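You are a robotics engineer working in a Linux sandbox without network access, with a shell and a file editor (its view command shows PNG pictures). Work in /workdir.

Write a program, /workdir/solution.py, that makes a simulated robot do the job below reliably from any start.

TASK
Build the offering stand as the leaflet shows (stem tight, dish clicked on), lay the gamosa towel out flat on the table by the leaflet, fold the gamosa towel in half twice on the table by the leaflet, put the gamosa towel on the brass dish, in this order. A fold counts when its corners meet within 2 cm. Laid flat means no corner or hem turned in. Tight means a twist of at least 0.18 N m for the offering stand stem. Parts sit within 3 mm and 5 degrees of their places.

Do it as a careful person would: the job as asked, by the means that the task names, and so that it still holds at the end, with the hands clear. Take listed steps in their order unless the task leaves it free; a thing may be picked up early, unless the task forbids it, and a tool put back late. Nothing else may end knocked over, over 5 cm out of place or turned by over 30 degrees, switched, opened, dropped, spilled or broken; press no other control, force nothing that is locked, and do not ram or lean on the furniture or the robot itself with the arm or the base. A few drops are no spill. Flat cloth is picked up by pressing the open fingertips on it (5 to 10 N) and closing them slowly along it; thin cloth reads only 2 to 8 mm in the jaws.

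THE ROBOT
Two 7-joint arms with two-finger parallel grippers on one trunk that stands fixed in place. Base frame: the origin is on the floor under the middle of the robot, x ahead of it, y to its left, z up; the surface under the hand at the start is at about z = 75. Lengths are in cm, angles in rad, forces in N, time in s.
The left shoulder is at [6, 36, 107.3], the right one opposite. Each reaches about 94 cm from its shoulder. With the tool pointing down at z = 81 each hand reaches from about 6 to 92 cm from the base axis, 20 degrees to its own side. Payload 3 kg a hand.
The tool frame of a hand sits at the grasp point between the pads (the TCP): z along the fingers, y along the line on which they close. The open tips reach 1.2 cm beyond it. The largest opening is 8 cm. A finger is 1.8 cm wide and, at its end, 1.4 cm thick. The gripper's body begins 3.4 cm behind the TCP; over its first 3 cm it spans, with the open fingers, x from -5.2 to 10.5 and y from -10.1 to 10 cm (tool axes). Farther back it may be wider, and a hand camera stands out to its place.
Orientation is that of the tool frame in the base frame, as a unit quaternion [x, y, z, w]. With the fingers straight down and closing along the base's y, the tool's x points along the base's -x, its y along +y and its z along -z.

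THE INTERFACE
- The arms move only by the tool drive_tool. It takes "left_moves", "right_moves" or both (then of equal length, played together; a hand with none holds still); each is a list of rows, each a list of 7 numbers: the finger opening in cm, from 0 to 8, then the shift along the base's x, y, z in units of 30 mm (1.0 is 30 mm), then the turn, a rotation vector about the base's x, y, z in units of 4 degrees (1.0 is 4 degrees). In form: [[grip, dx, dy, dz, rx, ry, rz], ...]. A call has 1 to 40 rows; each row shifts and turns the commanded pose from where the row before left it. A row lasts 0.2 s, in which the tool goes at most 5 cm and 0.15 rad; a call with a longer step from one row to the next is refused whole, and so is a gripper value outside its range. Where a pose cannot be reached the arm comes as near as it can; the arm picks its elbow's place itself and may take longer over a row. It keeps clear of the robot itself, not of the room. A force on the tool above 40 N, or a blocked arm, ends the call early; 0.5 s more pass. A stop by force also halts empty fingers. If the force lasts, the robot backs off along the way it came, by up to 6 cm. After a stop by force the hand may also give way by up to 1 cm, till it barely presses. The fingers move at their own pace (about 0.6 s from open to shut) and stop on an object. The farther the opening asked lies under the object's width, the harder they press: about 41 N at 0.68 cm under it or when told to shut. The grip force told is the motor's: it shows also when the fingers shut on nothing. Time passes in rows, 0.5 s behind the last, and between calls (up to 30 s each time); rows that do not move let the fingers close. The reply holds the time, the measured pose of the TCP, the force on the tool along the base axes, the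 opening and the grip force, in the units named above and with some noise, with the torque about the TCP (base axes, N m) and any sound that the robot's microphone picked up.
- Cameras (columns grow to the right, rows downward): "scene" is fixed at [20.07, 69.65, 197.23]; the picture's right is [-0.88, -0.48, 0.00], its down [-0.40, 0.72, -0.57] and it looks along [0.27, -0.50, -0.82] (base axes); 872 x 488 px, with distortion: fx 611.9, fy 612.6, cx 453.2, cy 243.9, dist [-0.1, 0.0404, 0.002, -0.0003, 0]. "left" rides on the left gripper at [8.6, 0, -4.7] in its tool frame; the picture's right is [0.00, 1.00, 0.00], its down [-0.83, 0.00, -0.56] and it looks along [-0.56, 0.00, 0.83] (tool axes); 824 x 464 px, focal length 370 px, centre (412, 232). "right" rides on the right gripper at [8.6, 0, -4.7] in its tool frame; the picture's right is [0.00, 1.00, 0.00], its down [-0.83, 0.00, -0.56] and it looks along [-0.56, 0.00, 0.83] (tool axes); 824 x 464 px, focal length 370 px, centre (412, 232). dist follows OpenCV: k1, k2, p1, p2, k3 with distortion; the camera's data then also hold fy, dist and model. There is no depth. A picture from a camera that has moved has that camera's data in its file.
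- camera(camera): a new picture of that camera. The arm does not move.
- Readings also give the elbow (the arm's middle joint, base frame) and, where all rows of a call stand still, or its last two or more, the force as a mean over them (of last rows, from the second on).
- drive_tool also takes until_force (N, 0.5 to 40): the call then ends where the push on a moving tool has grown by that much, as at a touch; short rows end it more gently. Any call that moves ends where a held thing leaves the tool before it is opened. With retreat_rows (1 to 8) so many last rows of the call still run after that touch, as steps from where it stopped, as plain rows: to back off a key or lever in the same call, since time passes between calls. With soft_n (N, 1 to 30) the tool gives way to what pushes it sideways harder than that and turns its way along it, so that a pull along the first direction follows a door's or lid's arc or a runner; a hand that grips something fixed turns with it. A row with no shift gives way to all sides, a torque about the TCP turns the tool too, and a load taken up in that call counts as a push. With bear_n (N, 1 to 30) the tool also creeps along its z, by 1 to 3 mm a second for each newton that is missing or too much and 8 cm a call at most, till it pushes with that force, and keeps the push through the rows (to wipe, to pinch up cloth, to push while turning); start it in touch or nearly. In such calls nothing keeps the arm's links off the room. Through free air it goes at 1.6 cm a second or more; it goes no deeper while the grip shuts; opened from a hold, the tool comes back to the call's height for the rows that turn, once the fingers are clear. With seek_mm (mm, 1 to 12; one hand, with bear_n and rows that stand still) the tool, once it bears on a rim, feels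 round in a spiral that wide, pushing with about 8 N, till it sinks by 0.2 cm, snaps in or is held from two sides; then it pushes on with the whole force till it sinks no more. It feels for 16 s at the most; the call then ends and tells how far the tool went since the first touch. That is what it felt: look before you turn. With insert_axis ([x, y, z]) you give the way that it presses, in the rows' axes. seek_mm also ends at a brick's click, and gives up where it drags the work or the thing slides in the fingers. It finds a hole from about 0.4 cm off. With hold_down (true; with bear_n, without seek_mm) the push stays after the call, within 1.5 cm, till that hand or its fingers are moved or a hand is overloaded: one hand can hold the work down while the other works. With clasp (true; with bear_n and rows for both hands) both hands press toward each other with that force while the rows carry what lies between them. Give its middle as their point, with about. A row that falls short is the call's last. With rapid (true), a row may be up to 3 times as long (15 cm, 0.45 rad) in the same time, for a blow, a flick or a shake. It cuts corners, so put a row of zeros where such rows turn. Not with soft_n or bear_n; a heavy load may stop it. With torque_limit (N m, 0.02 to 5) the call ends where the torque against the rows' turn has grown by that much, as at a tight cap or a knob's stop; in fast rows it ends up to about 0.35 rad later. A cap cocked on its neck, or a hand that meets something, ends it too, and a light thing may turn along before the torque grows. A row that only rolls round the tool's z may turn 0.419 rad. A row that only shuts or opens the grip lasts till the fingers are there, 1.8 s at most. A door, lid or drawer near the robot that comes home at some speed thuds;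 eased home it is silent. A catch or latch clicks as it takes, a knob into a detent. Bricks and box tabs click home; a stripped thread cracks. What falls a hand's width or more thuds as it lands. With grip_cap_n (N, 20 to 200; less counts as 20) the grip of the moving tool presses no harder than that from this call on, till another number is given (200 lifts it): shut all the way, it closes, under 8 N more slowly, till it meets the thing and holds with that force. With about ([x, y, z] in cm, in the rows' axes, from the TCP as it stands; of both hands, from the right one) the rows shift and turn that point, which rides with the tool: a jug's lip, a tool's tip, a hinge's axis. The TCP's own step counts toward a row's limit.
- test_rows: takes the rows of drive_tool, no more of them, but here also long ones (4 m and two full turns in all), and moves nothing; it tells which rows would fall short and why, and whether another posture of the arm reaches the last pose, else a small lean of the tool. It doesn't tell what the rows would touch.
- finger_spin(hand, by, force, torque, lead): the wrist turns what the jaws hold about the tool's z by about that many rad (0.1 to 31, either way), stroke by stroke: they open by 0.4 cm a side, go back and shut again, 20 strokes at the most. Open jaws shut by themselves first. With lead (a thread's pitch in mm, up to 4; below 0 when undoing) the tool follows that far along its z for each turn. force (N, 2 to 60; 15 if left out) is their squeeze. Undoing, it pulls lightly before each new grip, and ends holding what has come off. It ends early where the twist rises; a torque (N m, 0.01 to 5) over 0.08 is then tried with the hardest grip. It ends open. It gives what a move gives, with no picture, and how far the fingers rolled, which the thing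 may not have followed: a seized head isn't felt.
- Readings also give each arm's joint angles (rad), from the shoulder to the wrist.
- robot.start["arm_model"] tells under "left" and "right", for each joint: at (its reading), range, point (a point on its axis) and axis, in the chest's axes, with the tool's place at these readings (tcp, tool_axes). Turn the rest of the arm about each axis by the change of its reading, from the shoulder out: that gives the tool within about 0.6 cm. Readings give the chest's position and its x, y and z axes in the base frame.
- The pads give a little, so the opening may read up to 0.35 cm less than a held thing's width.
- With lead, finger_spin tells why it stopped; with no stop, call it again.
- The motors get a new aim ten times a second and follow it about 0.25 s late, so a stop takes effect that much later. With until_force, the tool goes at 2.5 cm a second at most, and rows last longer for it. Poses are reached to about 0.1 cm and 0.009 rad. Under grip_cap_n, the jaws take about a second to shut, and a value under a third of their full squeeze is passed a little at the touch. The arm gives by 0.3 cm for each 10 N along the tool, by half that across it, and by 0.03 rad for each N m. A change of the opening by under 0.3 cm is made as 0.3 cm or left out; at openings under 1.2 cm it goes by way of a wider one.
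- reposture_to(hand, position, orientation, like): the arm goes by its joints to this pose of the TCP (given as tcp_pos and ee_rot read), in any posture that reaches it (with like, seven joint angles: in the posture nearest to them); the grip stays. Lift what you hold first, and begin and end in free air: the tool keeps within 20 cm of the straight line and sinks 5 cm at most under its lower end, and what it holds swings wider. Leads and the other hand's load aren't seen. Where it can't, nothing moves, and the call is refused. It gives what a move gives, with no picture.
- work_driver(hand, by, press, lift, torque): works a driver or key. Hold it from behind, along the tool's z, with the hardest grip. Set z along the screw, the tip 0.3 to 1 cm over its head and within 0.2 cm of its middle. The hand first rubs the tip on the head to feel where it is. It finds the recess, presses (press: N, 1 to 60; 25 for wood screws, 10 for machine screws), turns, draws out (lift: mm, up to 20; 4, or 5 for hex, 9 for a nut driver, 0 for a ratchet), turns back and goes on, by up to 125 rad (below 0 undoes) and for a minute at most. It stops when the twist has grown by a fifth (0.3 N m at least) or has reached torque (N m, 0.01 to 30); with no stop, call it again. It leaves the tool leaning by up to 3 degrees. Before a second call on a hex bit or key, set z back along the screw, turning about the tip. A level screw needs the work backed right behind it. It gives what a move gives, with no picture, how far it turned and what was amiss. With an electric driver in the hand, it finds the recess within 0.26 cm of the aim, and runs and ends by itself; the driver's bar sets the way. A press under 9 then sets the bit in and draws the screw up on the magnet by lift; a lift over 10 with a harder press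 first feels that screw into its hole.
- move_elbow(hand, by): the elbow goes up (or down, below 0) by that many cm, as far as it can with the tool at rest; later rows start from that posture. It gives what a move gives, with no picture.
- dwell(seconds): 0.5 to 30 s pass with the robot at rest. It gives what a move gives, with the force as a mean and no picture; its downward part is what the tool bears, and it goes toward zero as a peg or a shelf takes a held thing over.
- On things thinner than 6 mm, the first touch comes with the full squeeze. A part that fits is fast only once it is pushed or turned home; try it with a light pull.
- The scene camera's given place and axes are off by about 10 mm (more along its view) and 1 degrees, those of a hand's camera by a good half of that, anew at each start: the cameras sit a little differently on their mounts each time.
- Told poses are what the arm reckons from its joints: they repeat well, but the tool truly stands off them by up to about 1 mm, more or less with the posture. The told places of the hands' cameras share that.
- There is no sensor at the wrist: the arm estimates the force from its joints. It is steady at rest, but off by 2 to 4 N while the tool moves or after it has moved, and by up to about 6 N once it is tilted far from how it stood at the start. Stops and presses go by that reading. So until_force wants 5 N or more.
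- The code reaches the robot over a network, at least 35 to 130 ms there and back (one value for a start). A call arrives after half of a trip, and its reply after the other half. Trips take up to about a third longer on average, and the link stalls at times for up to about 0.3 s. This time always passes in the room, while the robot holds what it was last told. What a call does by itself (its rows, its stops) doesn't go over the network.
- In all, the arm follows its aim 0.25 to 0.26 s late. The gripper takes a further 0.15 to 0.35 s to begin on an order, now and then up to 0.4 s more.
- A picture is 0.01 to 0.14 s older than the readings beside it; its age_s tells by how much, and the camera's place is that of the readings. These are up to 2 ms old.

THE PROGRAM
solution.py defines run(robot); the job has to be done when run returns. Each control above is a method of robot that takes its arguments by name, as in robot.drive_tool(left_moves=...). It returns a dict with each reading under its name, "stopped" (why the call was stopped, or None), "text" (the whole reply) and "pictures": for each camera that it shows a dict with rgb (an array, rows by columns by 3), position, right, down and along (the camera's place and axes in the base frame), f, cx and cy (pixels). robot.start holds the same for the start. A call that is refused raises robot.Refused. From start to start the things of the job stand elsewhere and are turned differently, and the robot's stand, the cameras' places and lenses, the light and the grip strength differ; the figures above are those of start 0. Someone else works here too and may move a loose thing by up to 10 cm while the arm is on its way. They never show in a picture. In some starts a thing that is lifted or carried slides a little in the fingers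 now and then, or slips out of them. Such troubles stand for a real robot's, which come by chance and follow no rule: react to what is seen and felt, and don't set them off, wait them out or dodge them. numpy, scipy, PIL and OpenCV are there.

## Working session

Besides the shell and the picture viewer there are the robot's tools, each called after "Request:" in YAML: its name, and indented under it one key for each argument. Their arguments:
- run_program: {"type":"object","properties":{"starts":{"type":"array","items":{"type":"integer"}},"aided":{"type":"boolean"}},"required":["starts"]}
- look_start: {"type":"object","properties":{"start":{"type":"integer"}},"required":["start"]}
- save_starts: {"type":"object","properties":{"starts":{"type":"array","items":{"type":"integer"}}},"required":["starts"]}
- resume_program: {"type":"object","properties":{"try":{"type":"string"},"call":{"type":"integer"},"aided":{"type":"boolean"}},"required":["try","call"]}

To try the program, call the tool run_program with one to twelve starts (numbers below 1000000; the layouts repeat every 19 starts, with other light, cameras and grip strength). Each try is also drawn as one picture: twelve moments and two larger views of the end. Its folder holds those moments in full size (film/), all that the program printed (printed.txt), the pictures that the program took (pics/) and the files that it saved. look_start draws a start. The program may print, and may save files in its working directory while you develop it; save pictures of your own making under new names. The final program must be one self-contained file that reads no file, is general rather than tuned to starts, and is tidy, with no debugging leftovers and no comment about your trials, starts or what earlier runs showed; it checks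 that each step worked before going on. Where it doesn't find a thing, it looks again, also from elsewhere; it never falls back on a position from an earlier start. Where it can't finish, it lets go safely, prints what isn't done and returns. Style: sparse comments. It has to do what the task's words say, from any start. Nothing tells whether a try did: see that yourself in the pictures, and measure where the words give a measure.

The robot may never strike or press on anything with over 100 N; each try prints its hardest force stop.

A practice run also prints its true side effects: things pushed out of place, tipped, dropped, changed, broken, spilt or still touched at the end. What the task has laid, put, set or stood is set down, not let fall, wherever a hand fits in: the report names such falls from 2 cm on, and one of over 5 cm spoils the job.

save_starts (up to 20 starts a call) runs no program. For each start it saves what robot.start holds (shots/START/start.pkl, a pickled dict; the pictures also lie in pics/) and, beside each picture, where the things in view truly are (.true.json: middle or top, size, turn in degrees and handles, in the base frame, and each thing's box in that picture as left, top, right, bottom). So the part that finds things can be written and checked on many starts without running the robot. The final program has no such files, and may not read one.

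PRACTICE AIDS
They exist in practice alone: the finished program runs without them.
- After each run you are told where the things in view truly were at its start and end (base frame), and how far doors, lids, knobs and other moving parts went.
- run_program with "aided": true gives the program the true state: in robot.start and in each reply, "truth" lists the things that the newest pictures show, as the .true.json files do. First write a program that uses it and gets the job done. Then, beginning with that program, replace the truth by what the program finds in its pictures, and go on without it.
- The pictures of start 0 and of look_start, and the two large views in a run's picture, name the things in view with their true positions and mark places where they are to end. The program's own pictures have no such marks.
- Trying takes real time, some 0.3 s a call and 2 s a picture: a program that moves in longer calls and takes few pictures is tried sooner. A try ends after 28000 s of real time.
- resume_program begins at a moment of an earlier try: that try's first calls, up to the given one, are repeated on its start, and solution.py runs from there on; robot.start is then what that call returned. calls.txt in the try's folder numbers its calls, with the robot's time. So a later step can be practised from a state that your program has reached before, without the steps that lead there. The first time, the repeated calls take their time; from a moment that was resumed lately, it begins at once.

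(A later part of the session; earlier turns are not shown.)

```bash
cd /workdir/dev; cat src/g_towel.py
```

```text
def gaze(hand, place, height, yaw=0.0):
    """A picture of a place on the table from above, or from as far out as the arm reaches."""
    for back in range(0, 40, 3):
        pose = viewpoint(at(place - back * heading(yaw), TABLE + height), yaw, rad(10) + math.atan2(back, height))
        if hand.stretch(pose) < 68:
            break
    hand.grip = 8
    hand.move(*hand.way_to(pose, 0))
    return hand.look()


class Towel:
    """Lays the towel flat with a long hem toward the robot, folds it twice and puts it on the dish."""
    LENGTH, WIDTH = 41.2, 26.3
    DOUBLED, PACKET = np.array([20.6, 26.3]), np.array([20.6, 13.2])
    FLAP, SLANT = 4.1, rad(44)

    def __init__(self, rig, dish):
        self.rig, self.dish = rig, dish
        rig.dish = dish
        self.left, self.right = rig.hands
        self.middle = np.array([max(16.5, self.left.shoulder[0] + 42), min(17, self.right.shoulder[1] + 74)])
        self.tolerance = 0

    def go(self, hand, *way, **options):
        return hand.move(*(hand.reaching(pose) for pose in way), **options)

    def together(self, pairs, **options):
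        """Moves both hands through pairs of poses, raised where a leaning gripper would graze the table."""
        ways = {hand: [] for hand in self.rig.hands}
        for pair in pairs:
            points = np.vstack([hand_points(pose, 0) for pose in pair.values()])
            lowest = points[points[:, 0] > -1, 2].min()
            for hand, pose in pair.items():
                ways[hand].append(pose.moved(UP * max(TABLE + 0.4 - lowest, 0)))
        self.rig.move(ways, **options)
        self.holding(*ways)

    def carry(self, middles, span, **options):
        """Moves the hands side by side along a way of their middle, their cameras turned outward."""
        self.together([{hand: hand.reaching(Pose(middle + [0, hand.side * span / 2, 0], -hand.side * rad(45)), 70, least=23)
                        for hand in self.rig.hands} for middle in np.array(middles)], **options)

    def in_line(self, middle, apart, splay=rad(10)):
        """Poses for the right hand and the left one beyond it, leaning so as to keep the wrists apart."""
        out = unit(apart)
        far = self.left.reaching(Pose(middle + at(apart, 0) / 2, angle_of(out), (0, -splay)), 70, out)
        near = self.right.reaching(Pose(middle - at(apart, 0) / 2, far.yaw, (far.lean @ out + rad(18)) * out + (0, splay / 2)), 70.5)
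        return {self.right: near, self.left: far}

    def holding(self, *hands):
        if min(hand.gap for hand in hands) < 0.08:
            raise Trouble('the cloth is not in the fingers')

    def pinch(self, poses):
        """Presses open fingertips on the cloth under their poses and closes them along it; tells whether that held."""
        for hand, pose in poses.items():
            hand.grip = 4.4
            hand.move(pose, step=2.5)
            hand.settle(pose)
            hand.touch(-6 * UP, force=6, step=0.4)
            hand.grip = 0
        with suppress(Bump):
            self.rig.drive({hand: [[grip] + [0.0] * 6 for grip in (4.4, 4.4, 4.4, 4.4, 3.3, 2.3, 1.3, 0.0, 0.0)] for hand in poses}, bear_n=7)
        with suppress(Trouble):
            self.rig.move({hand: [hand.pose.moved(2.5 * UP)] for hand in poses}, step=1)
        return all(hand.gap > 0.13 for hand in poses)

    def clear(self, pose):
        """Whether a hand on the table under a pose stays clear of the leaflet and the dish."""
        points = hand_points(pose.level(TABLE + TIP), 5)
        return ((points[:, 0] < LEAFLET - 1 + 0.3 * (points[:, 2] - TABLE)).all()
                and np.linalg.norm(points[:, :2] - self.dish, axis=1).min() > DISH_RADIUS + 1.2)

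    def fits(self, hand, pose):
        """Whether a hand can pinch the cloth under a pose."""
        return (pose.pos[0] > 2.5 and abs(pose.pos[1]) < HALF_WIDTH - 2.5 and 20 < hand.stretch(pose.level(TABLE + TIP)) < 71
                and norm(pose.lean) < rad(32) and self.clear(pose))

    def square_on(self, hand, spot, yaw):
        """A pose with both fingertips on the table at a spot; any lean for the reach is across their line."""
        return hand.reaching(Pose(at(spot, TABLE + TIP), yaw), 70.5, heading(yaw) * np.sign(math.cos(yaw - hand.bearing(spot))))

    def over(self, hand, corner, inset=3.5, height=6):
        spot = corner.tip + inset * corner.inward
        easy = hand.easy_yaw(spot)
        return self.square_on(hand, spot, easy + np.clip(wrap(angle_of(corner.inward) - easy), -rad(158), rad(158))).level(TABLE + height)

    def pinch_corner(self, hand, corner):
        """Takes a corner after a close look, and tells whether that showed it lying flat.

        A corner that slid aside in a failed pinch was touched by one finger only, so the hand then rolls toward the other.
        """
        roll = np.zeros(2)
        for inset in (3.5, 3.7, 4.0, 4.4):
            hand.grip, above = 8, self.over(hand, corner, inset, 16)
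            self.go(hand, *([above.moved([0, 5 * hand.side, 8])] if hand.pos[2] > 97 else [hand.pose.level(max(hand.pos[2], 84))]), above)
            if corner.score:
                before, corner = corner, Sheet(hand.look(), corner.tip - 12, corner.tip + 12).again(corner)
                slid = (corner.tip - before.tip) @ left_of(corner.inward)
                roll -= rad(2.5) * np.sign(slid) * left_of(corner.inward) * (inset > 3.5 and abs(slid) > 1)
            if corner.curled:
                hand.grip = 3
                hand.move(self.over(hand, corner, 5.6), self.over(hand, corner, 5.6, 2.1), self.over(hand, corner, inset - 0.5, 2.1), step=1)
            pose = self.over(hand, corner, inset, 2.1 if corner.curled else 5)
            if self.pinch({hand: Pose(pose.pos, pose.yaw, pose.lean + roll)}):
                return not corner.curled
            if not corner.score:
                break
        raise Trouble('the corner was not caught')

    def trail(self, yaw, *way):
        """Lets the towel hang from the left hand and draws it out along the table, through places given as y and z."""
        left, x = self.left, 15
        self.go(left, left.pose.level(max(left.pos[2], 104)), Pose((x, 6, 124), yaw), Pose((x, -3, 124), yaw), step=3)
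        self.rig.call('dwell', seconds=1)
        self.go(left, *(Pose((x, y, z), yaw) for y, z in ((2, 117), *way)), step=2)
        self.holding(left)

    def turn_out(self, sheet):
        """Lifts the trailing end and lays it away from the robot, which brings the side of the long hem on top."""
        left, right = self.left.pos, self.right
        away = np.linalg.norm(sheet.cloth - left[:2], axis=1)
        end = sheet.cloth[abs(away - away.max() + 3.5) < 0.5].mean(0)
        poses = [self.square_on(right, end, yaw) for yaw in np.linspace(angle_of(left[:2] - end), right.bearing(end), 5)]
        if not self.pinch({right: min(poses, key=lambda pose: max(norm(pose.lean), rad(15))).level(TABLE + 6)}):
            return
        start = Pose(left + unit(np.array([9, end[1], 101]) - left) * (norm(right.pos - left) - 2), rad(90))
        self.go(right, start, step=2.5)
        if right.touch(unit(start.pos - left) * (42.5 - norm(start.pos - left)), force=6, step=0.4):
            right.move(right.pose.moved(unit(left - right.pos)))
        span = norm(right.pos - left)
        self.holding(*self.rig.hands)
        self.go(right, *(Pose((x, left[1] - math.sqrt(span ** 2 - (x - left[0]) ** 2 - (z - left[2]) ** 2), z), rad(90))
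                         for x, z in ((7, 98), (14, 91), (21, 84), (26, 79.5))), step=1.5)
        right.open(7)
        right.move(right.pose.level(96))

    def second_corner(self, yaw):
        """Takes the corner at the other end of the long hem that the left hand holds; tells whether it lay flat."""
        self.trail(yaw, (21, 103), (max(39, self.dish[1] + 69), 95))
        for turns_left in (2, 1, 0):
            sheet = Sheet(gaze(self.right, np.array([16, 13]), 34, rad(70)))
            for corner in sheet.corners() + sheet.curled_corners(self.left.pos[:2], -1):
                toward = self.left.pos - at(corner.tip, TABLE)
                if corner.side < 0 and 26 < norm(toward) < 37 and corner.hem @ unit(toward[:2]) > 0.7:
                    return self.pinch_corner(self.right, corner)
            if turns_left:
                self.turn_out(sheet)
        raise Trouble('no second corner showed')

    def tauten(self, most):
        """Draws the hands apart in small steps till the cloth between them is just taut."""
        left, right = self.left, self.right
        apart, pulls = unit(left.pos - right.pos), []
        while norm(left.pos - right.pos) < most and not (pulls and pulls[-1] > pulls[0] + 4.5):
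            step = {hand: self.rig.row(0, hand.pose, hand.pose.moved(hand.side * 0.25 * apart)) for hand in self.rig.hands}
            self.rig.drive({hand: [row] for hand, row in step.items()})
            pulls.append((right.force - left.force) @ apart / 2)
            self.holding(left, right)
        return norm(left.pos - right.pos)

    def let_go(self, grip=7.0):
        """Opens both hands at once, in the air, so that the pleats spring flat."""
        for hand in self.rig.hands:
            hand.grip = grip
        self.rig.drive({hand: [[grip] + [0.0] * 6] * 2 for hand in self.rig.hands})

    def withdraw(self):
        self.rig.move({hand: [hand.pose.level(86), hand.reaching(hand.pose.moved([0, 3 if hand.side > 0 else -9, 0]).level(104), 70)]
                       for hand in self.rig.hands})
        self.right.park()

    def drag(self, strokes, grip, turn=0.0):
        """Presses fingertips on the cloth and draws it along; each hand has a start and an end on the table."""
        ways = {}
        for hand, (start, end) in strokes.items():
            poses = [self.square_on(hand, spot, hand.bearing(end) + part * turn) for spot, part in ((start, -0.5), (end, 0.5))]
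            lean = max(norm(pose.lean) for pose in poses)
            ways[hand] = [Pose(pose.pos, pose.yaw, lean * heading(pose.yaw)) for pose in poses]
            hand.grip = grip
        self.rig.move({hand: [hand.reaching(pose, 70.5) for pose in hand.way_to(first.level(TABLE + 3.5), max(hand.pos[2], 83))] for hand, (first, _) in ways.items()})
        for hand in ways:
            hand.touch(-4 * UP, force=6, step=0.4)
        self.rig.move({hand: [last.level(hand.pos[2])] for hand, (_, last) in ways.items()}, step=0.6, turn=0.04, bear_n=7)

    def lay(self, sure):
        """Lays the towel down till the held hem is past the table's edge, where its pleats fall open, and slides it back.

        A towel that may be held amiss could slide off there, and is let go on the table.
        """
        hands, y = self.rig.hands, self.middle[1] + 1
        far = next((x for x in np.arange(34.5, 24, -1.5)
                    if all(norm(hand.reaching(Pose((x, y + 19 * hand.side, 103), 0), 70).lean) < rad(46) for hand in hands)), 24)
        self.carry([(self.middle[0], y + 2, 106)], min(norm(self.left.pos - self.right.pos) - 2, 33), step=2.5)
        span = self.tauten(39.5) - 0.6
        sure = sure and 33 < span < 38.5 and max(hand.gap for hand in hands) < 0.38
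        near = -4 if sure else 6
        self.carry([(far, y, 103.2)], span, step=2)
        self.rig.call('dwell', seconds=1)
        self.carry([(far + part * (near - far), y, z) for part, z in ((0.2, 99.8), (0.84, 80.5), (1, 78.5))], span, step=1.5)
        self.let_go()
        if sure:
            self.drag({hand: (np.array([12.5, y + 14 * hand.side]), self.middle + [8, 1 + 14.3 * hand.side]) for hand in hands}, 4.4)
        self.withdraw()

    def smooth(self, tips):
        """Presses the two near corners flat and draws the hem between them straight."""
        along = unit(tips[0] - tips[1])
        pull = (self.LENGTH - norm(tips[0] - tips[1])) / 2 + 0.5
        spots = {hand: tip - 2.3 * (left_of(along) + hand.side * along) for hand, tip in zip(self.rig.hands, tips)}
        self.drag({hand: (spot, spot + hand.side * pull * along) for hand, spot in spots.items()}, 0)
        self.withdraw()

    def unbend(self, corner):
        """Sweeps a dog-ear outward with a fingertip and presses it flat."""
        options = [(hand, hand.reaching(Pose(at(corner.tip, TABLE + 3), hand.easy_yaw(corner.tip) + rad(turn))))
                   for hand in self.rig.hands for turn in (0, 30, -30, 60, -60, 90, -90)]
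        hand, pose = min(options, key=lambda option: norm(option[1].lean) + 2 * (not self.clear(option[1])))
        inner, outer, press = (pose.moved(at(inset * corner.inward - TIP * pose.rot[:2, 2], 0)) for inset in (5.5, -1, 1.6))
        hand.grip = 0
        self.go(hand, *hand.way_to(inner, max(hand.pos[2], 83)))
        hand.touch(-4 * UP)
        z = hand.pos[2] + 0.45
        hand.move(inner.level(z), outer.level(z), outer, press, step=1)
        hand.touch(-4 * UP, force=8)
        hand.stay(4)
        hand.park()

    def drop_off(self, *hands):
        """Sets down what the hands hold, away from the table's edges."""
        middle = np.mean([hand.pos for hand in hands], 0)
        shift = at(np.clip(middle[:2], (12, 4), (22, 32)), 80) - middle
        self.rig.move({hand: [hand.reaching(Pose(hand.pos + shift * [1, 1, down], hand.pose.yaw)) for down in (0.5, 1)] for hand in hands}, step=2)
        self.let_go()

    def take_anywhere(self, hand, sheet, level, usable):
        """Pinches the towel as far out as is usable."""
        spots = sheet.points[cv2.erode(sheet.mask.astype(np.uint8), disc(5)) > 0][::30]
        poses = [Pose(at(spot, level + 8), hand.easy_yaw(spot) + rad(45) * hand.side) for spot in spots]
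        poses = sorted(filter(usable, poses), key=lambda pose: -norm(pose.pos[:2] - sheet.cloth.mean(0)))
        for pose in poses[:40:10]:
            self.go(hand, *hand.way_to(pose, level + 14))
            if self.pinch({hand: pose}):
                return True
        return False

    def fetch(self):
        """Brings the towel back from the dish or from the right side of the table."""
        hand = self.right
        self.left.park()
        view = gaze(hand, self.dish + [-6, 8], 50)
        if not (self.take_anywhere(hand, Sheet(view, self.dish - 17, self.dish + 17, DISH_FLOOR + 0.4), DISH_FLOOR,
                                   lambda pose: norm(pose.pos[:2] - self.dish) < 9.5)
                or self.take_anywhere(hand, Sheet(view, (-2, -HALF_WIDTH), (LEAFLET, 20)), TABLE, lambda pose: self.fits(hand, pose))):
            raise Trouble('the towel was not found within reach')
        self.go(hand, hand.pose.level(hand.pos[2] + 22), Pose((15, 8, 112), 0), step=2)
        self.drop_off(hand)
        hand.park()

    def shuffle(self, sheet, corners, attempt):
        """Draws the towel out anew, so that other corners may show."""
        if corners and attempt % 5:
            self.pinch_corner(self.left, corners[0])
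        elif not self.take_anywhere(self.left, sheet, TABLE, lambda pose: self.fits(self.left, pose)):
< truncated lines 268-274 >
...1, 0))
        known += [tip for tip in sheet.outer_tip() if all(norm(tip.tip - corner.tip) > 4 for corner in known)]
        lefts, rights = ([corner for corner in known if corner.side == hand.side and self.fits(hand, self.over(hand, corner))] for hand in self.rig.hands)
        pairs = [(a, b) for a in lefts for b in rights if 28 < a.tip[1] - b.tip[1] < 44 and not afresh
                 and min(a.hem @ unit(b.tip - a.tip), b.hem @ unit(a.tip - b.tip)) > 0.8]
        if pairs:
            for hand, corner in zip(self.rig.hands, pairs[0]):
                self.pinch_corner(hand, corner)
            self.lay(True)
        elif lefts:
            first = max(lefts, key=lambda corner: corner.tip[0]) if afresh else lefts[0]
            self.pinch_corner(self.left, first)
            self.lay(self.second_corner(rad((0, 30, -30)[attempt % 3])) and first.score > 0)
        else:
            self.shuffle(sheet, [corner for corner in known if self.fits(self.left, self.over(self.left, corner))], attempt)
        return bool(pairs)

    def flat_corners(self, sheet, corners):
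        """The four corners from near left round to far left, if the towel lies flat with a long hem toward the robot."""
        quad = [corner for direction in ((-1, 1), (-1, -1), (1, -1), (1, 1)) for corner in corners
                if norm(corner.tip - sheet.tip(direction)) < 1.5]
        if len(quad) == 4:
            tips, inner = (np.array([corner.tip + inset * corner.inward for corner in quad]) for inset in (0, 2))
            sides = np.roll(tips, -1, 0) - tips
            if ((abs(np.linalg.norm(sides, axis=1) - [self.LENGTH, self.WIDTH] * 2) < [3.5, 1.5, 1.5, 1.5]).all() and abs(sides[0, 0]) < 6
                    and sheet.amount(sheet.mask, np.linspace(inner, np.roll(inner, -1, 0), 40)).min() > 0.5):
                return quad
        return []

    def spread(self):
        smoothed = relaid = False
        for attempt in range(18):
            try:
                sheet = Sheet(gaze(self.left, self.middle - [1, 0], 48), (-4, -14))
                corners = sheet.corners()
                quad = self.flat_corners(sheet, corners)
                tips = [corner.tip for corner in quad]
                miss = self.LENGTH - norm(tips[0] - tips[1]) if quad else math.inf
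                ears = [corner for corner in quad if not smoothed and sheet.bluntness(corner) > corner.score - 0.42]
                if miss < (1.2 if smoothed else 0.5) and not ears:
                    return sheet, tips
                smoothed = bool(quad) and not smoothed
                for corner in ears:
                    self.unbend(corner)
                if smoothed and miss >= 0.5:
                    self.smooth(tips)
                elif not smoothed:
                    afresh, relaid = relaid, False
                    relaid = self.unfurl(sheet, corners, attempt, afresh)
            except Trouble as trouble:
                print(f'Could not lay the towel flat: {trouble}.')
                self.recover()
        raise Stuck('lay the towel flat')

    def recover(self):
        holders = [hand for hand in self.rig.hands if hand.grip == 0 and hand.gap > 0.08]
        self.retire(*(hand for hand in self.rig.hands if hand not in holders))
        with suppress(Trouble):
            if self.right in holders and norm(self.right.pos[:2] - self.dish) < 14:
                self.go(self.right, Pose(at(self.dish, DISH_FLOOR + 4), self.right.pose.yaw), step=2)
            elif holders and max(hand.pos[2] for hand in holders) > TABLE + 6:
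                self.drop_off(*holders)
        self.let_go()
        self.retire(*holders)

    def retire(self, *hands):
        """Takes empty hands up and apart, out from under the table's edge first, and parks them."""
        for hand in hands:
            hand.grip, pose = 6, hand.pose
            if pose.pos[2] < 100:
                with suppress(Trouble):
                    back = pose.moved([-3 * (pose.pos[0] < 1), 0, 0])
                    hand.move(back, back.moved([0, 3 * hand.side, 0]).level(max(pose.pos[2] + 3, 85)), step=2)
        for hand in hands:
            with suppress(Trouble):
                hand.park()

    def check(self, tips, what):
        miss = max(norm(a - b) for a, b in itertools.combinations(tips, 2))
        if miss > self.tolerance:
            raise Trouble(f'the corners {what} are {miss:.1f} cm apart')

    def fold_across(self, sheet, tips):
        """Lifts the towel by the middles of its long hems, so that the halves hang together, and drags it down again.

        The drag ends low over the table, which draws the upper layer level with the lower one.
        """
        left, right = self.rig.hands
        across = unit(tips[2] + tips[3] - tips[0] - tips[1])
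        near, far = sheet.hem_middle(tips[:2], across), sheet.hem_middle(tips[2:], -across)
        along = unit(tips[0] - tips[1])
        middle = (near + far) / 2 - 0.3 * along
        poses = self.in_line(at(middle, TABLE + 4), far - near - 5.6 * across - 0.36 * ((far - near) @ along) * along, 0)
        self.go(left, poses[left].moved([0, 18, 0]).level(108))
        left.flare()
        right.bias += at(near - Sheet(gaze(right, near - [0, 4], 34)).hem_middle(tips[:2], across), 0)
        self.go(right, poses[right].moved([0, -15, 0]).level(105))
        self.rig.move({hand: [hand.reaching(pose.moved([0, 8 * hand.side, 3]))] for hand, pose in poses.items()})
        if not self.pinch(poses):
            raise Trouble('the middle of the towel was not caught')
        apart = (left.pos - right.pos)[:2]
        x, square = self.middle[0], np.array([norm(apart), 0])
        self.together([self.in_line(at(middle, 98), apart), self.in_line((x, -5, 98), square)], step=1.2)
        self.rig.call('dwell', seconds=1)
        self.together([self.in_line((x, y, z), square) for y, z in
                       ((-4, 95.5), (3, 92), (11, 86), (18.5, 81), (22, 77.2), (24, 76.8), (22.5, 79.5))], step=1.2)
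        self.let_go(4)
        self.withdraw()
        return Corner.facing((x - self.WIDTH / 2, 4), 0)

    def pair(self, sheet, hem, end):
        """Checks a corner of the first fold and tells how far the lower layer shows; if hidden, it is as much shorter as the top one is longer."""
        outer, top = sheet.stack(hem, end)
        hidden = 2 * max((sheet.edge(top + 3 * end, hem) - outer) @ hem - 20.5, 0) * ((top - outer) @ hem < 0.5)
        self.check([top, outer + hidden * hem], 'of the first fold')
        return np.array([hem, end]) @ (top - outer)

    def folded(self, hand, corner, size, level=TABLE):
        """The top corner of the folded towel where it is expected, and the picture's map of it."""
        middle = corner.middle(size)
        sheet = Sheet(gaze(hand, middle - [2, 3], level - TABLE + 17 + 0.7 * size[1]), middle - 19, middle + 19, level + 0.3)
        return sheet.top_corner(corner.end), sheet

    def draw_out(self, corner, size, press, angle, goal):
        """Draws the folded towel round, pressing at a spot, till its corners stand out over the table's edge."""
        for _ in range(3):
            turn = angle - angle_of(corner.end)
            target = Corner.facing(goal, angle)
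            self.drag({self.left: (corner.spot(press), target.spot(press))}, 8, turn)
            self.left.move(self.left.pose.moved(6 * UP))
            corner, sheet = self.folded(self.left, target, size)
            if abs(corner.tip[0] - goal[0]) < 0.8 and abs(angle - angle_of(corner.end)) < rad(12):
                return corner, sheet
        raise Trouble('the towel did not slide to the edge')

    def clamp_way(self, spot, pointing):
        under = Pose(at(spot, TABLE - 0.3), pointing + rad(90), heading(pointing) * self.SLANT)
        back = under.moved(at(-3.2 * heading(pointing), 0))
        return under.moved([5, -6, 24]), back.moved(8 * UP), back, under, under.moved(3 * UP)

    def free_pointing(self, y):
        """The first direction in which the right hand can point at the table's edge without meeting the robot's body."""
        for pointing in map(rad, (-30, -44, -58)):
            if self.right.can(*self.clamp_way(np.array([-1.8, y]), pointing)):
                break
        return pointing

    def clamp(self, corner, inset, pointing, least):
        """Takes overhanging corners by their faces: the lower finger comes under them and lifts them against the upper one."""
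        hand, inward = self.right, corner.spot(inset) - corner.tip
        room = 1.87 * math.cos(pointing) - 0.9 * abs(math.sin(pointing)) - 0.8 - corner.tip[0]
        way = self.clamp_way(corner.tip + inward * min(room / inward[0], 1), pointing)
        hand.grip = 7.5
        hand.move(*way[:2])
        hand.move(*way[2:], step=0.8)
        hand.open(0)
        hand.stay(2)
        if hand.gap < least:
            raise Trouble('not all layers are in the fingers')

    def scoop(self, edge, inward):
        """Takes a hem with the left hand: the inner finger pins it while the outer one comes in from the bare table."""
        def pose(gap):
            return Pose(at(edge + inward * (self.FLAP - gap / 2), TABLE + 3), angle_of(inward) - math.pi / 2,
                        inward * (0.01 + 0.15 / (max(gap, 1.3) + 1.4)))

        hand, gaps = self.left, (*np.linspace(self.FLAP + 0.4, 1.3, 4).tolist(), 0.0)
        hand.grip, start = gaps[0], pose(gaps[0])
        self.go(hand, start.moved([0, 6, 12]), start.moved(3 * UP))
        hand.settle(start)
        hand.touch(-3 * UP)
        for before, gap in zip(gaps, gaps[1:]):
            half = self.rig.row(gap, pose(before), pose(before).toward(pose(gap), 0.5))
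            with suppress(Trouble):
                self.rig.drive({hand: [half] * 2 + [[gap] + [0.0] * 6] * (1 if gap else 3)}, bear_n=8)
        hand.grip = 0
        hand.move(hand.pose.moved(2 * UP), step=1)

    def take_hem(self, corner):
        """Takes the near hem of the doubled towel, the right hand at its corners and the left one at the crease."""
        corner, sheet = self.folded(self.left, corner, self.DOUBLED)
        self.pair(sheet, corner.hem, -corner.end)
        beyond = self.pair(sheet, corner.hem, corner.end)
        pointing = self.free_pointing(corner.tip[1])
        goal = np.array([0.5 * Corner.facing((0, 0), pointing).spot(beyond)[0] - 3.9, corner.tip[1]])
        corner, sheet = self.draw_out(corner, self.DOUBLED, (8, 16), pointing, goal)
        edge = sheet.edge(corner.spot((17.4, 3)), -corner.end)
        self.go(self.left, Pose(at(edge + [0, 14], 100), rad(-90)))
        self.left.flare()
        self.clamp(corner, (2.4, 2.4), angle_of(corner.end), 0.17)
        self.scoop(edge, corner.end)
        return corner

    def sling(self, stations, span, **options):
        """Moves the held hem through stations: the right fingertips' place, the heading of the hem and the slope of the cloth."""
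        pairs = []
        for place, angle, slope in stations:
            hem, ahead, slope = heading(rad(angle)), heading(rad(angle - 90)), rad(slope)
            near = self.right.reaching(Pose(place, rad(angle), ahead * np.clip(slope, 0, self.SLANT)), 70)
            far = place + at(span * hem, 0) + 0.4 * at(ahead * math.sin(slope), -math.cos(slope))
            far = self.left.reaching(Pose(far, rad(angle - 180), -rad(5) * hem), 70)
            pairs.append({hand: pose.moved(-TIP * pose.rot[:, 2]) for hand, pose in ((self.right, near), (self.left, far))})
        self.together(pairs, **options)

    def fold_along(self, corner):
        """Lifts the doubled towel by its near hem, drags the far half into its place and brings the hem back onto it."""
        left, right = self.rig.hands
        corner = self.take_hem(corner)
        y, span, angle = 3, (left.pos - right.pos)[:2] @ corner.hem, math.degrees(angle_of(corner.hem))
        self.sling([(at(right.pos[:2] + 3 * corner.end, 86), angle, 40), ((3, y + 1, 97), angle / 2 + 45, 15), ((1.5, y, 101.5), 90, 0)], span, step=1.5)
        self.rig.call('dwell', seconds=1)
        self.sling([((x, y, z), 90, slope) for x, z, slope in ((2.5, 98.5, 0), (9, 94, -15), (17, 87, -40), (23, 79.5, -70), (25.5, 76.4, -85),
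                                                               (28, 76.2, -90), (25.5, 80, -60), (19, 84, 0))], span, step=1.2)
        lower = Sheet(right.look(), (0.5, y - 12), (16, y + 4), TABLE + 0.25).stack(np.array([0, 1]), np.array([1, 0]))
        goal = np.mean(lower, 0) + [2.8, 1.6]
        self.sling([(at(goal + [4, 0], 81.5), 90, 55), (at(goal, 78.5), 90, 80)], span, step=1)
        left.grip, right.grip = 7, 3
        self.rig.drive({hand: [[hand.grip] + [0.0] * 6] * 2 for hand in self.rig.hands})
        right.move(right.pose.moved([-4, 0, 1.5]), step=1)
        self.withdraw()
        corner, _ = self.folded(left, Corner.facing(lower[0], 0), self.PACKET)
        self.check([*lower, corner.tip], 'of the second fold')
        return corner

    def offer(self, corner):
        """Takes the packet by its corners, lets it hang with its middle under them and draws it over the rim onto the dish."""
        hand, (x, y) = self.right, self.dish
        pointing = self.free_pointing(6)
        corner, _ = self.draw_out(corner, self.PACKET, self.PACKET / 2, rad(-62), np.array([-4.0, 6]))
        self.left.park()
        self.clamp(corner, (3.0, 2.8), pointing, 0.36)
        start, yaw = hand.pose, rad(160)
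        tilt = max(angle_of(corner.middle(self.PACKET) - start.pos[:2]) - pointing - rad(25), 0)
        self.go(hand, start.moved([2, 0, 7]), Pose((9, start.pos[1], 101), start.yaw, -tilt * heading(start.yaw)),
                Pose((x, y + 28, 113), yaw, -tilt * heading(yaw)), step=1.5, turn=0.1)
        self.holding(hand)
        self.go(hand, *(Pose((x, y + ahead, z), yaw - part * tilt, (part - 1) * tilt * heading(yaw) + rad(lean) * heading(yaw - part * tilt - math.pi / 2))
                        for ahead, z, part, lean in ((12, 110, 0, 0), (2, 103, 0.3, 10), (-6.7, 95, 1, 20))), step=1.2)
        self.holding(hand)
        ahead = heading(yaw - tilt - math.pi / 2)
        hand.open(4)
        hand.move(hand.pose.moved(at(-3 * ahead, 4)), hand.pose.level(106), step=1.5)
        corner, sheet = self.folded(hand, Corner.facing((x, y - 12), rad(35)), self.PACKET, DISH_FLOOR)
        self.check(sheet.stack(corner.hem, corner.end), 'on the dish')
        if norm(corner.middle(self.PACKET) - self.dish) > 6:
            raise Trouble('the packet is not in the middle of the dish')

    def serve(self):
        """Folds are undone and made anew if their corners miss, with more patience at first than later."""
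        for self.tolerance in (1.9, 2.0, 2.3, 4.0):
            try:
                return self.offer(self.fold_along(self.fold_across(*self.spread())))
            except Trouble as trouble:
                print(f'Starting over with the towel: {trouble}.')
                self.recover()
        raise Stuck('fold the towel and put it on the dish')
```

```bash
cd /workdir/dev; sed -n 262,280p src/g_towel.py; cat src/a_motion.py
```

```text
    def shuffle(self, sheet, corners, attempt):
        """Draws the towel out anew, so that other corners may show."""
        if corners and attempt % 5:
            self.pinch_corner(self.left, corners[0])
        elif not self.take_anywhere(self.left, sheet, TABLE, lambda pose: self.fits(self.left, pose)):
            return self.fetch()
        self.trail(rad((0, -90, -180)[attempt % 3]), (21, 100), (37, 79.5))
        self.let_go()

    def unfurl(self, sheet, corners, attempt, afresh):
        """Takes the two corners of a long hem and lays the towel out by them; tells whether they lay side by side."""
        known = corners + sheet.hem_corners((-1, 0) if afresh else (1, 0))
        known += [tip for tip in sheet.outer_tip() if all(norm(tip.tip - corner.tip) > 4 for corner in known)]
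        lefts, rights = ([corner for corner in known if corner.side == hand.side and self.fits(hand, self.over(hand, corner))] for hand in self.rig.hands)
        pairs = [(a, b) for a in lefts for b in rights if 28 < a.tip[1] - b.tip[1] < 44 and not afresh
                 and min(a.hem @ unit(b.tip - a.tip), b.hem @ unit(a.tip - b.tip)) > 0.8]
        if pairs:
            for hand, corner in zip(self.rig.hands, pairs[0]):
"""Builds the offering stand, lays the gamosa flat, folds it twice and puts it on the dish.

After a first survey everything is reckoned in the table's frame: the origin lies under the middle
of its near edge, x points to the leaflet, y to the left. Lengths are in cm.
"""
import itertools
import math
from contextlib import suppress
from math import radians as rad

import cv2
import numpy as np
from scipy.ndimage import binary_fill_holes
from scipy.optimize import least_squares, minimize
from scipy.spatial.transform import Rotation

TABLE = 75.0
HALF_WIDTH = 42.0
LEAFLET = 37.8
DISH_RADIUS, DISH_FLOOR = 16.3, 91.55
TIP = 1.23
CAMERA_AT = np.array([8.6, 0.0, -4.7])
CAMERA_LEAN = rad(34.2)
PAD_CORNER = np.array([0.9, 4.92, 0.92])
FINGER_ROW = 320
UP = np.array([0.0, 0.0, 1.0])
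DOWN = np.diag([-1.0, 1.0, -1.0])


class Trouble(Exception):
    """A step did not work out and may be tried again."""


class Bump(Trouble):
    """The arm met more force than it allows."""


class Short(Trouble):
    """The arm could not reach a pose."""


class Stuck(Exception):
    """The job cannot go on."""


def norm(v):
    return float(np.linalg.norm(v))


def unit(v):
    return np.asarray(v, float) / max(norm(v), 1e-9)


def at(xy, z):
    xy = np.asarray(xy, float)[..., :2]
    return np.concatenate([xy, np.full_like(xy[..., :1], z)], -1)


def heading(angle):
    return np.stack([np.cos(angle), np.sin(angle)], -1)


def around(count):
    return heading(np.arange(count) * math.tau / count)


def angle_of(v):
    return math.atan2(v[1], v[0])


def left_of(v):
    return np.array([-v[1], v[0]])


def wrap(angle, near=0.0):
    return near + (angle - near + math.pi) % math.tau - math.pi


def turned(vector):
    return Rotation.from_rotvec(vector).as_matrix()


def grid(low, high, step):
    return np.stack(np.meshgrid(*(np.arange(a, b + step / 2, step) for a, b in zip(low, high)), indexing='ij'), -1)


def ramp(value, low, high):
    return np.clip((value - low) / (high - low), 0, 1)


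class Pose:
    """A TCP place, a yaw (from the camera toward the fingers) and a lean (the level vector, in rad, that the fingers point to)."""

    def __init__(self, pos, yaw, lean=(0.0, 0.0)):
        self.pos, self.yaw, self.lean = np.array(pos, float), float(yaw), np.array(lean, float)

    @classmethod
    def of(cls, pos, rot, near):
        lean = unit(rot[:2, 2]) * math.acos(np.clip(-rot[2, 2], -1, 1))
        rest = cls(pos, 0, lean).rot.T @ rot
        return cls(pos, wrap(-math.atan2(rest[1, 0], rest[0, 0]), near), lean)

    @property
    def rot(self):
        return turned([self.lean[1], -self.lean[0], 0]) @ turned(UP * self.yaw) @ DOWN

    def to(self, pos):
        return Pose(pos, self.yaw, self.lean)

    def moved(self, shift):
        return self.to(self.pos + shift)

    def level(self, z):
        return self.to(at(self.pos, z))

    def distance(self, other):
        return norm(other.pos - self.pos) + 10 * (abs(other.yaw - self.yaw) + norm(other.lean - self.lean))

    def toward(self, other, part):
        return Pose(*(a + (b - a) * part for a, b in
                      ((self.pos, other.pos), (self.yaw, other.yaw), (self.lean, other.lean))))


def viewpoint(eye, yaw, tilt):
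    """The pose that puts the hand camera at eye, looking tilt away from straight down toward yaw."""
    pose = Pose(eye, yaw, heading(yaw) * (tilt - CAMERA_LEAN))
    return pose.moved(-pose.rot @ CAMERA_AT)


def hand_points(pose, grip):
    """Points on the outside of the fingers, the gripper and its camera."""
    fingers = [(x, grip / 2 + y, z) for x in (-0.9, 0.9) for y, z in ((0, 1.2), (1.4, 1.2), (1.6, -1), (2.6, -3))]
    body = [(x, y, z) for x in (-3.2, 3.2) for y in (0, 5, 10) for z in (-3.4, -9)] + [(-5.2, 0, -5), (7, 2, -3.4), (10.5, 3, -3.4)]
    half = np.array(fingers + body)
    return pose.pos + np.vstack([half, half * [1, -1, 1]]) @ pose.rot.T


class Hand:
    def __init__(self, rig, name):
        self.rig, self.name = rig, name
        self.side = 1 if name == 'left' else -1
        self.grip, self.yaw = 8.0, 0.0
        self.mount, self.balance, self.bias = np.zeros(6), np.ones(3), np.zeros(3)

    def reading(self, key):
        return self.rig.state[f'{self.name}_{key}']

    @property
    def pos(self):
        return self.rig.local(self.reading('tcp_pos')) + self.bias

    @property
    def rot(self):
        return self.rig.axes.T @ Rotation.from_quat(self.reading('ee_rot')).as_matrix()

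    @property
    def pose(self):
        return Pose.of(self.pos, self.rot, self.yaw)

    @property
    def gap(self):
        return self.reading('finger_gap')

    @property
    def force(self):
        return self.rig.axes.T @ self.rig.state.get(f'{self.name}_mean force', self.reading('force'))

    @property
    def shoulder(self):
        return self.rig.local([6.0, 36.0 * self.side, 107.3])

    def bearing(self, pos):
        return angle_of(pos[:2] - self.shoulder[:2])

    def easy_yaw(self, pos):
        """The yaw at which the wrist is in the middle of its range."""
        return self.bearing(pos) - self.side * rad(45)

    def stretch(self, pose):
        """How far the wrist is from the shoulder; the arm spans about 72."""
        axis = pose.rot[:, 2]
        offset = pose.pos - 20.7 * axis - self.shoulder
        return math.hypot(offset @ axis, norm(np.cross(offset, axis)) - 8.8)

    def reaching(self, pose, limit=68.0, out=None, least=0.0):
        """The pose, leant along the line from the shoulder or in a given direction as far as the reach needs."""
        out = (heading(self.bearing(pose.pos)) if out is None else out) * (1 if self.stretch(pose) > least else -1)
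        for extra in np.radians(np.arange(0, 70, 2)):
            leant = Pose(pose.pos, pose.yaw, pose.lean + out * extra)
            if least < self.stretch(leant) < limit:
                break
        return leant

    def move(self, *way, **options):
        return self.rig.move({self: way}, **options)

    def can(self, *way):
        return self.rig.can({self: way})

    def way_to(self, pose, height):
        now = self.pose
        return now.level(max(now.pos[2], height)), pose.level(max(pose.pos[2], height)), pose

    def rise(self, z):
        """Goes up to z, giving up some of its lean and yaw where the arm needs that."""
        now = self.pose
        if now.pos[2] > z - 0.5:
            return
        for ease, shift in itertools.product((0, 0.25, 0.6, 1), (0, 6, -6)):
            goal = now.toward(Pose(now.pos, self.easy_yaw(now.pos)), ease).to(at(now.pos[:2] + shift * heading(self.bearing(now.pos)), z))
            if self.can(goal):
                return self.move(goal, step=3)
        self.move(now.level(z))

    def straighten(self, place, z=104):
        """Lifts the hand and brings the arm to its usual posture over a place."""
        self.rise(z - 2)
        pose = Pose(at(place, z), self.easy_yaw(place))
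        pose = self.reaching(pose.moved(at(heading(self.bearing(place)), 0) * max(40 - self.stretch(pose), 0)))
        self.rig.call('reposture_to', hand=self.name, position=(self.rig.origin + self.rig.axes @ pose.pos).tolist(),
                      orientation=Rotation.from_matrix(self.rig.axes @ pose.rot).as_quat().tolist(),
                      like=[0.1, 0.0, 0.1, 2.0, 0.0, 1.1, -0.8])
        self.yaw = pose.yaw

    def flare(self):
        """Brings the elbow up and a little outward, where it is clear of the other arm."""
        for by in (30, -3):
            with suppress(Trouble):
                self.rig.call('move_elbow', hand=self.name, by=by)

    def park(self):
        self.straighten(self.rig.local([42, 42 * self.side, 0]), 114)

    def settle(self, pose):
        for _ in range(3):
            self.move(pose, step=2)
            if norm(self.pos - pose.pos) < 0.06:
                break

    def touch(self, shift, force=5, step=0.3):
        """Moves until something is felt; tells whether it was."""
        with suppress(Bump):
            return bool(self.move(self.pose.moved(shift), step=step, until_force=force)['stopped'])
        return True

    def stay(self, rows=1, **options):
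        return self.rig.drive({self: [[self.grip] + [0.0] * 6] * rows}, **options)

    def open(self, grip):
        self.grip = grip
        return self.stay()

    def look(self):
        picture = self.rig.call('camera', camera=self.name)['pictures'][self.name]
        return View(picture, self)


class Rig:
    def __init__(self, robot):
        self.robot, self.state = robot, robot.start
        self.origin, self.axes, self.dish = np.zeros(3), np.eye(3), None
        self.left, self.right = self.hands = Hand(self, 'left'), Hand(self, 'right')

    def local(self, point):
        return (np.asarray(point, float) - self.origin) @ self.axes

    def adopt_frame(self, origin, yaw):
        self.origin, self.axes = at(origin, 0), turned(UP * yaw)
        for hand in self.hands:
            hand.yaw -= yaw

    def call(self, control, **arguments):
        try:
            reply = getattr(self.robot, control)(**arguments)
        except self.robot.Refused as refusal:
            raise Trouble(f'{control} was refused: {refusal}')
        if 'left_tcp_pos' in reply:
            self.state = reply
        return reply

    def row(self, grip, a, b):
        spin = Rotation.from_matrix(b.rot @ a.rot.T).as_rotvec(degrees=True)
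        return [float(v) for v in (grip, *self.axes @ (b.pos - a.pos) / 3, *self.axes @ spin / 4)]

    def paths(self, ways, step, turn):
        paths = {hand: [hand.pose] for hand in ways}
        for goals in zip(*ways.values()):
            legs = [(path, path[-1], goal) for path, goal in zip(paths.values(), goals)]
            count = max(math.ceil(max(norm(b.pos - a.pos) / step, (abs(b.yaw - a.yaw) + norm(b.lean - a.lean)) / turn) - 0.01)
                        for _, a, b in legs)
            for path, a, b in legs:
                path += [a.toward(b, (i + 1) / count) for i in range(count)]
        return {hand: path if len(path) > 1 else path * 2 for hand, path in paths.items()}

    def rows(self, paths):
        return {hand: [self.row(hand.grip, a, b) for a, b in zip(path, path[1:])] for hand, path in paths.items()}

    def can(self, ways):
        rows = self.rows(self.paths(ways, 25, 0.7))
        return 'fall short' not in self.call('test_rows', **{f'{hand.name}_moves': rows[hand] for hand in rows})['text']

    def drive(self, rows, **options):
        reply = self.call('drive_tool', **{f'{hand.name}_moves': rows[hand] for hand in rows}, **options)
        stop = reply['stopped'] or ''
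        if 'left the tool' in stop:
            raise Trouble('it slipped out of the fingers')
        if 'passed its limit' in stop or 'blocked' in stop:
            raise Bump('the arm met something')
        if 'out of reach' in reply['text']:
            raise Short('a pose was out of reach')
        return reply

    def headroom(self, hand, pose):
        """How far a hand in a pose stays from the finished stand's dish."""
        wrist = np.vstack([pose.pos + at(6 * around(8), -back) @ pose.rot.T for back in range(10, 26, 5)])
        points = np.vstack([hand_points(pose, hand.grip), wrist])
        radius, z = np.linalg.norm(points[:, :2] - self.dish, axis=1), points[:, 2]
        return np.max([radius - DISH_RADIUS, z - np.interp(radius, (14, 15.4), (DISH_FLOOR - 2, DISH_FLOOR + 2)), 89 - z], 0).min()

    def move(self, ways, step=4.0, turn=0.14, retries=2, **options):
        paths = self.paths(ways, step, turn)
        for hand, path in paths.items():
            if self.dish is not None and min(self.headroom(hand, pose) for pose in path) < min(self.headroom(hand, path[0]) - 0.1, 0.5):
                raise Trouble('the way would graze the dish')
        for first in range(0, len(path) - 1, 40):
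            part = {hand: path[first:first + 41] for hand, path in paths.items()}
            for hand, path in part.items():
                hand.yaw = (min(pose.yaw for pose in path) + max(pose.yaw for pose in path)) / 2
            try:
                reply = self.drive(self.rows(part), **options)
            except Short:
                misses = sum(np.array([pose.distance(hand.pose) for pose in path]) for hand, path in paths.items())
                if misses[-1] < 0.8:
                    return self.state
                if not retries:
                    raise
                for hand in self.hands:
                    hand.flare()
                rest = min(first + misses[first:first + 41].argmin() + 1, len(misses) - 1)
                return self.move({hand: path[rest:] for hand, path in paths.items()}, step, turn, retries - 1, **options)
            if reply['stopped']:
                break
        return reply
```

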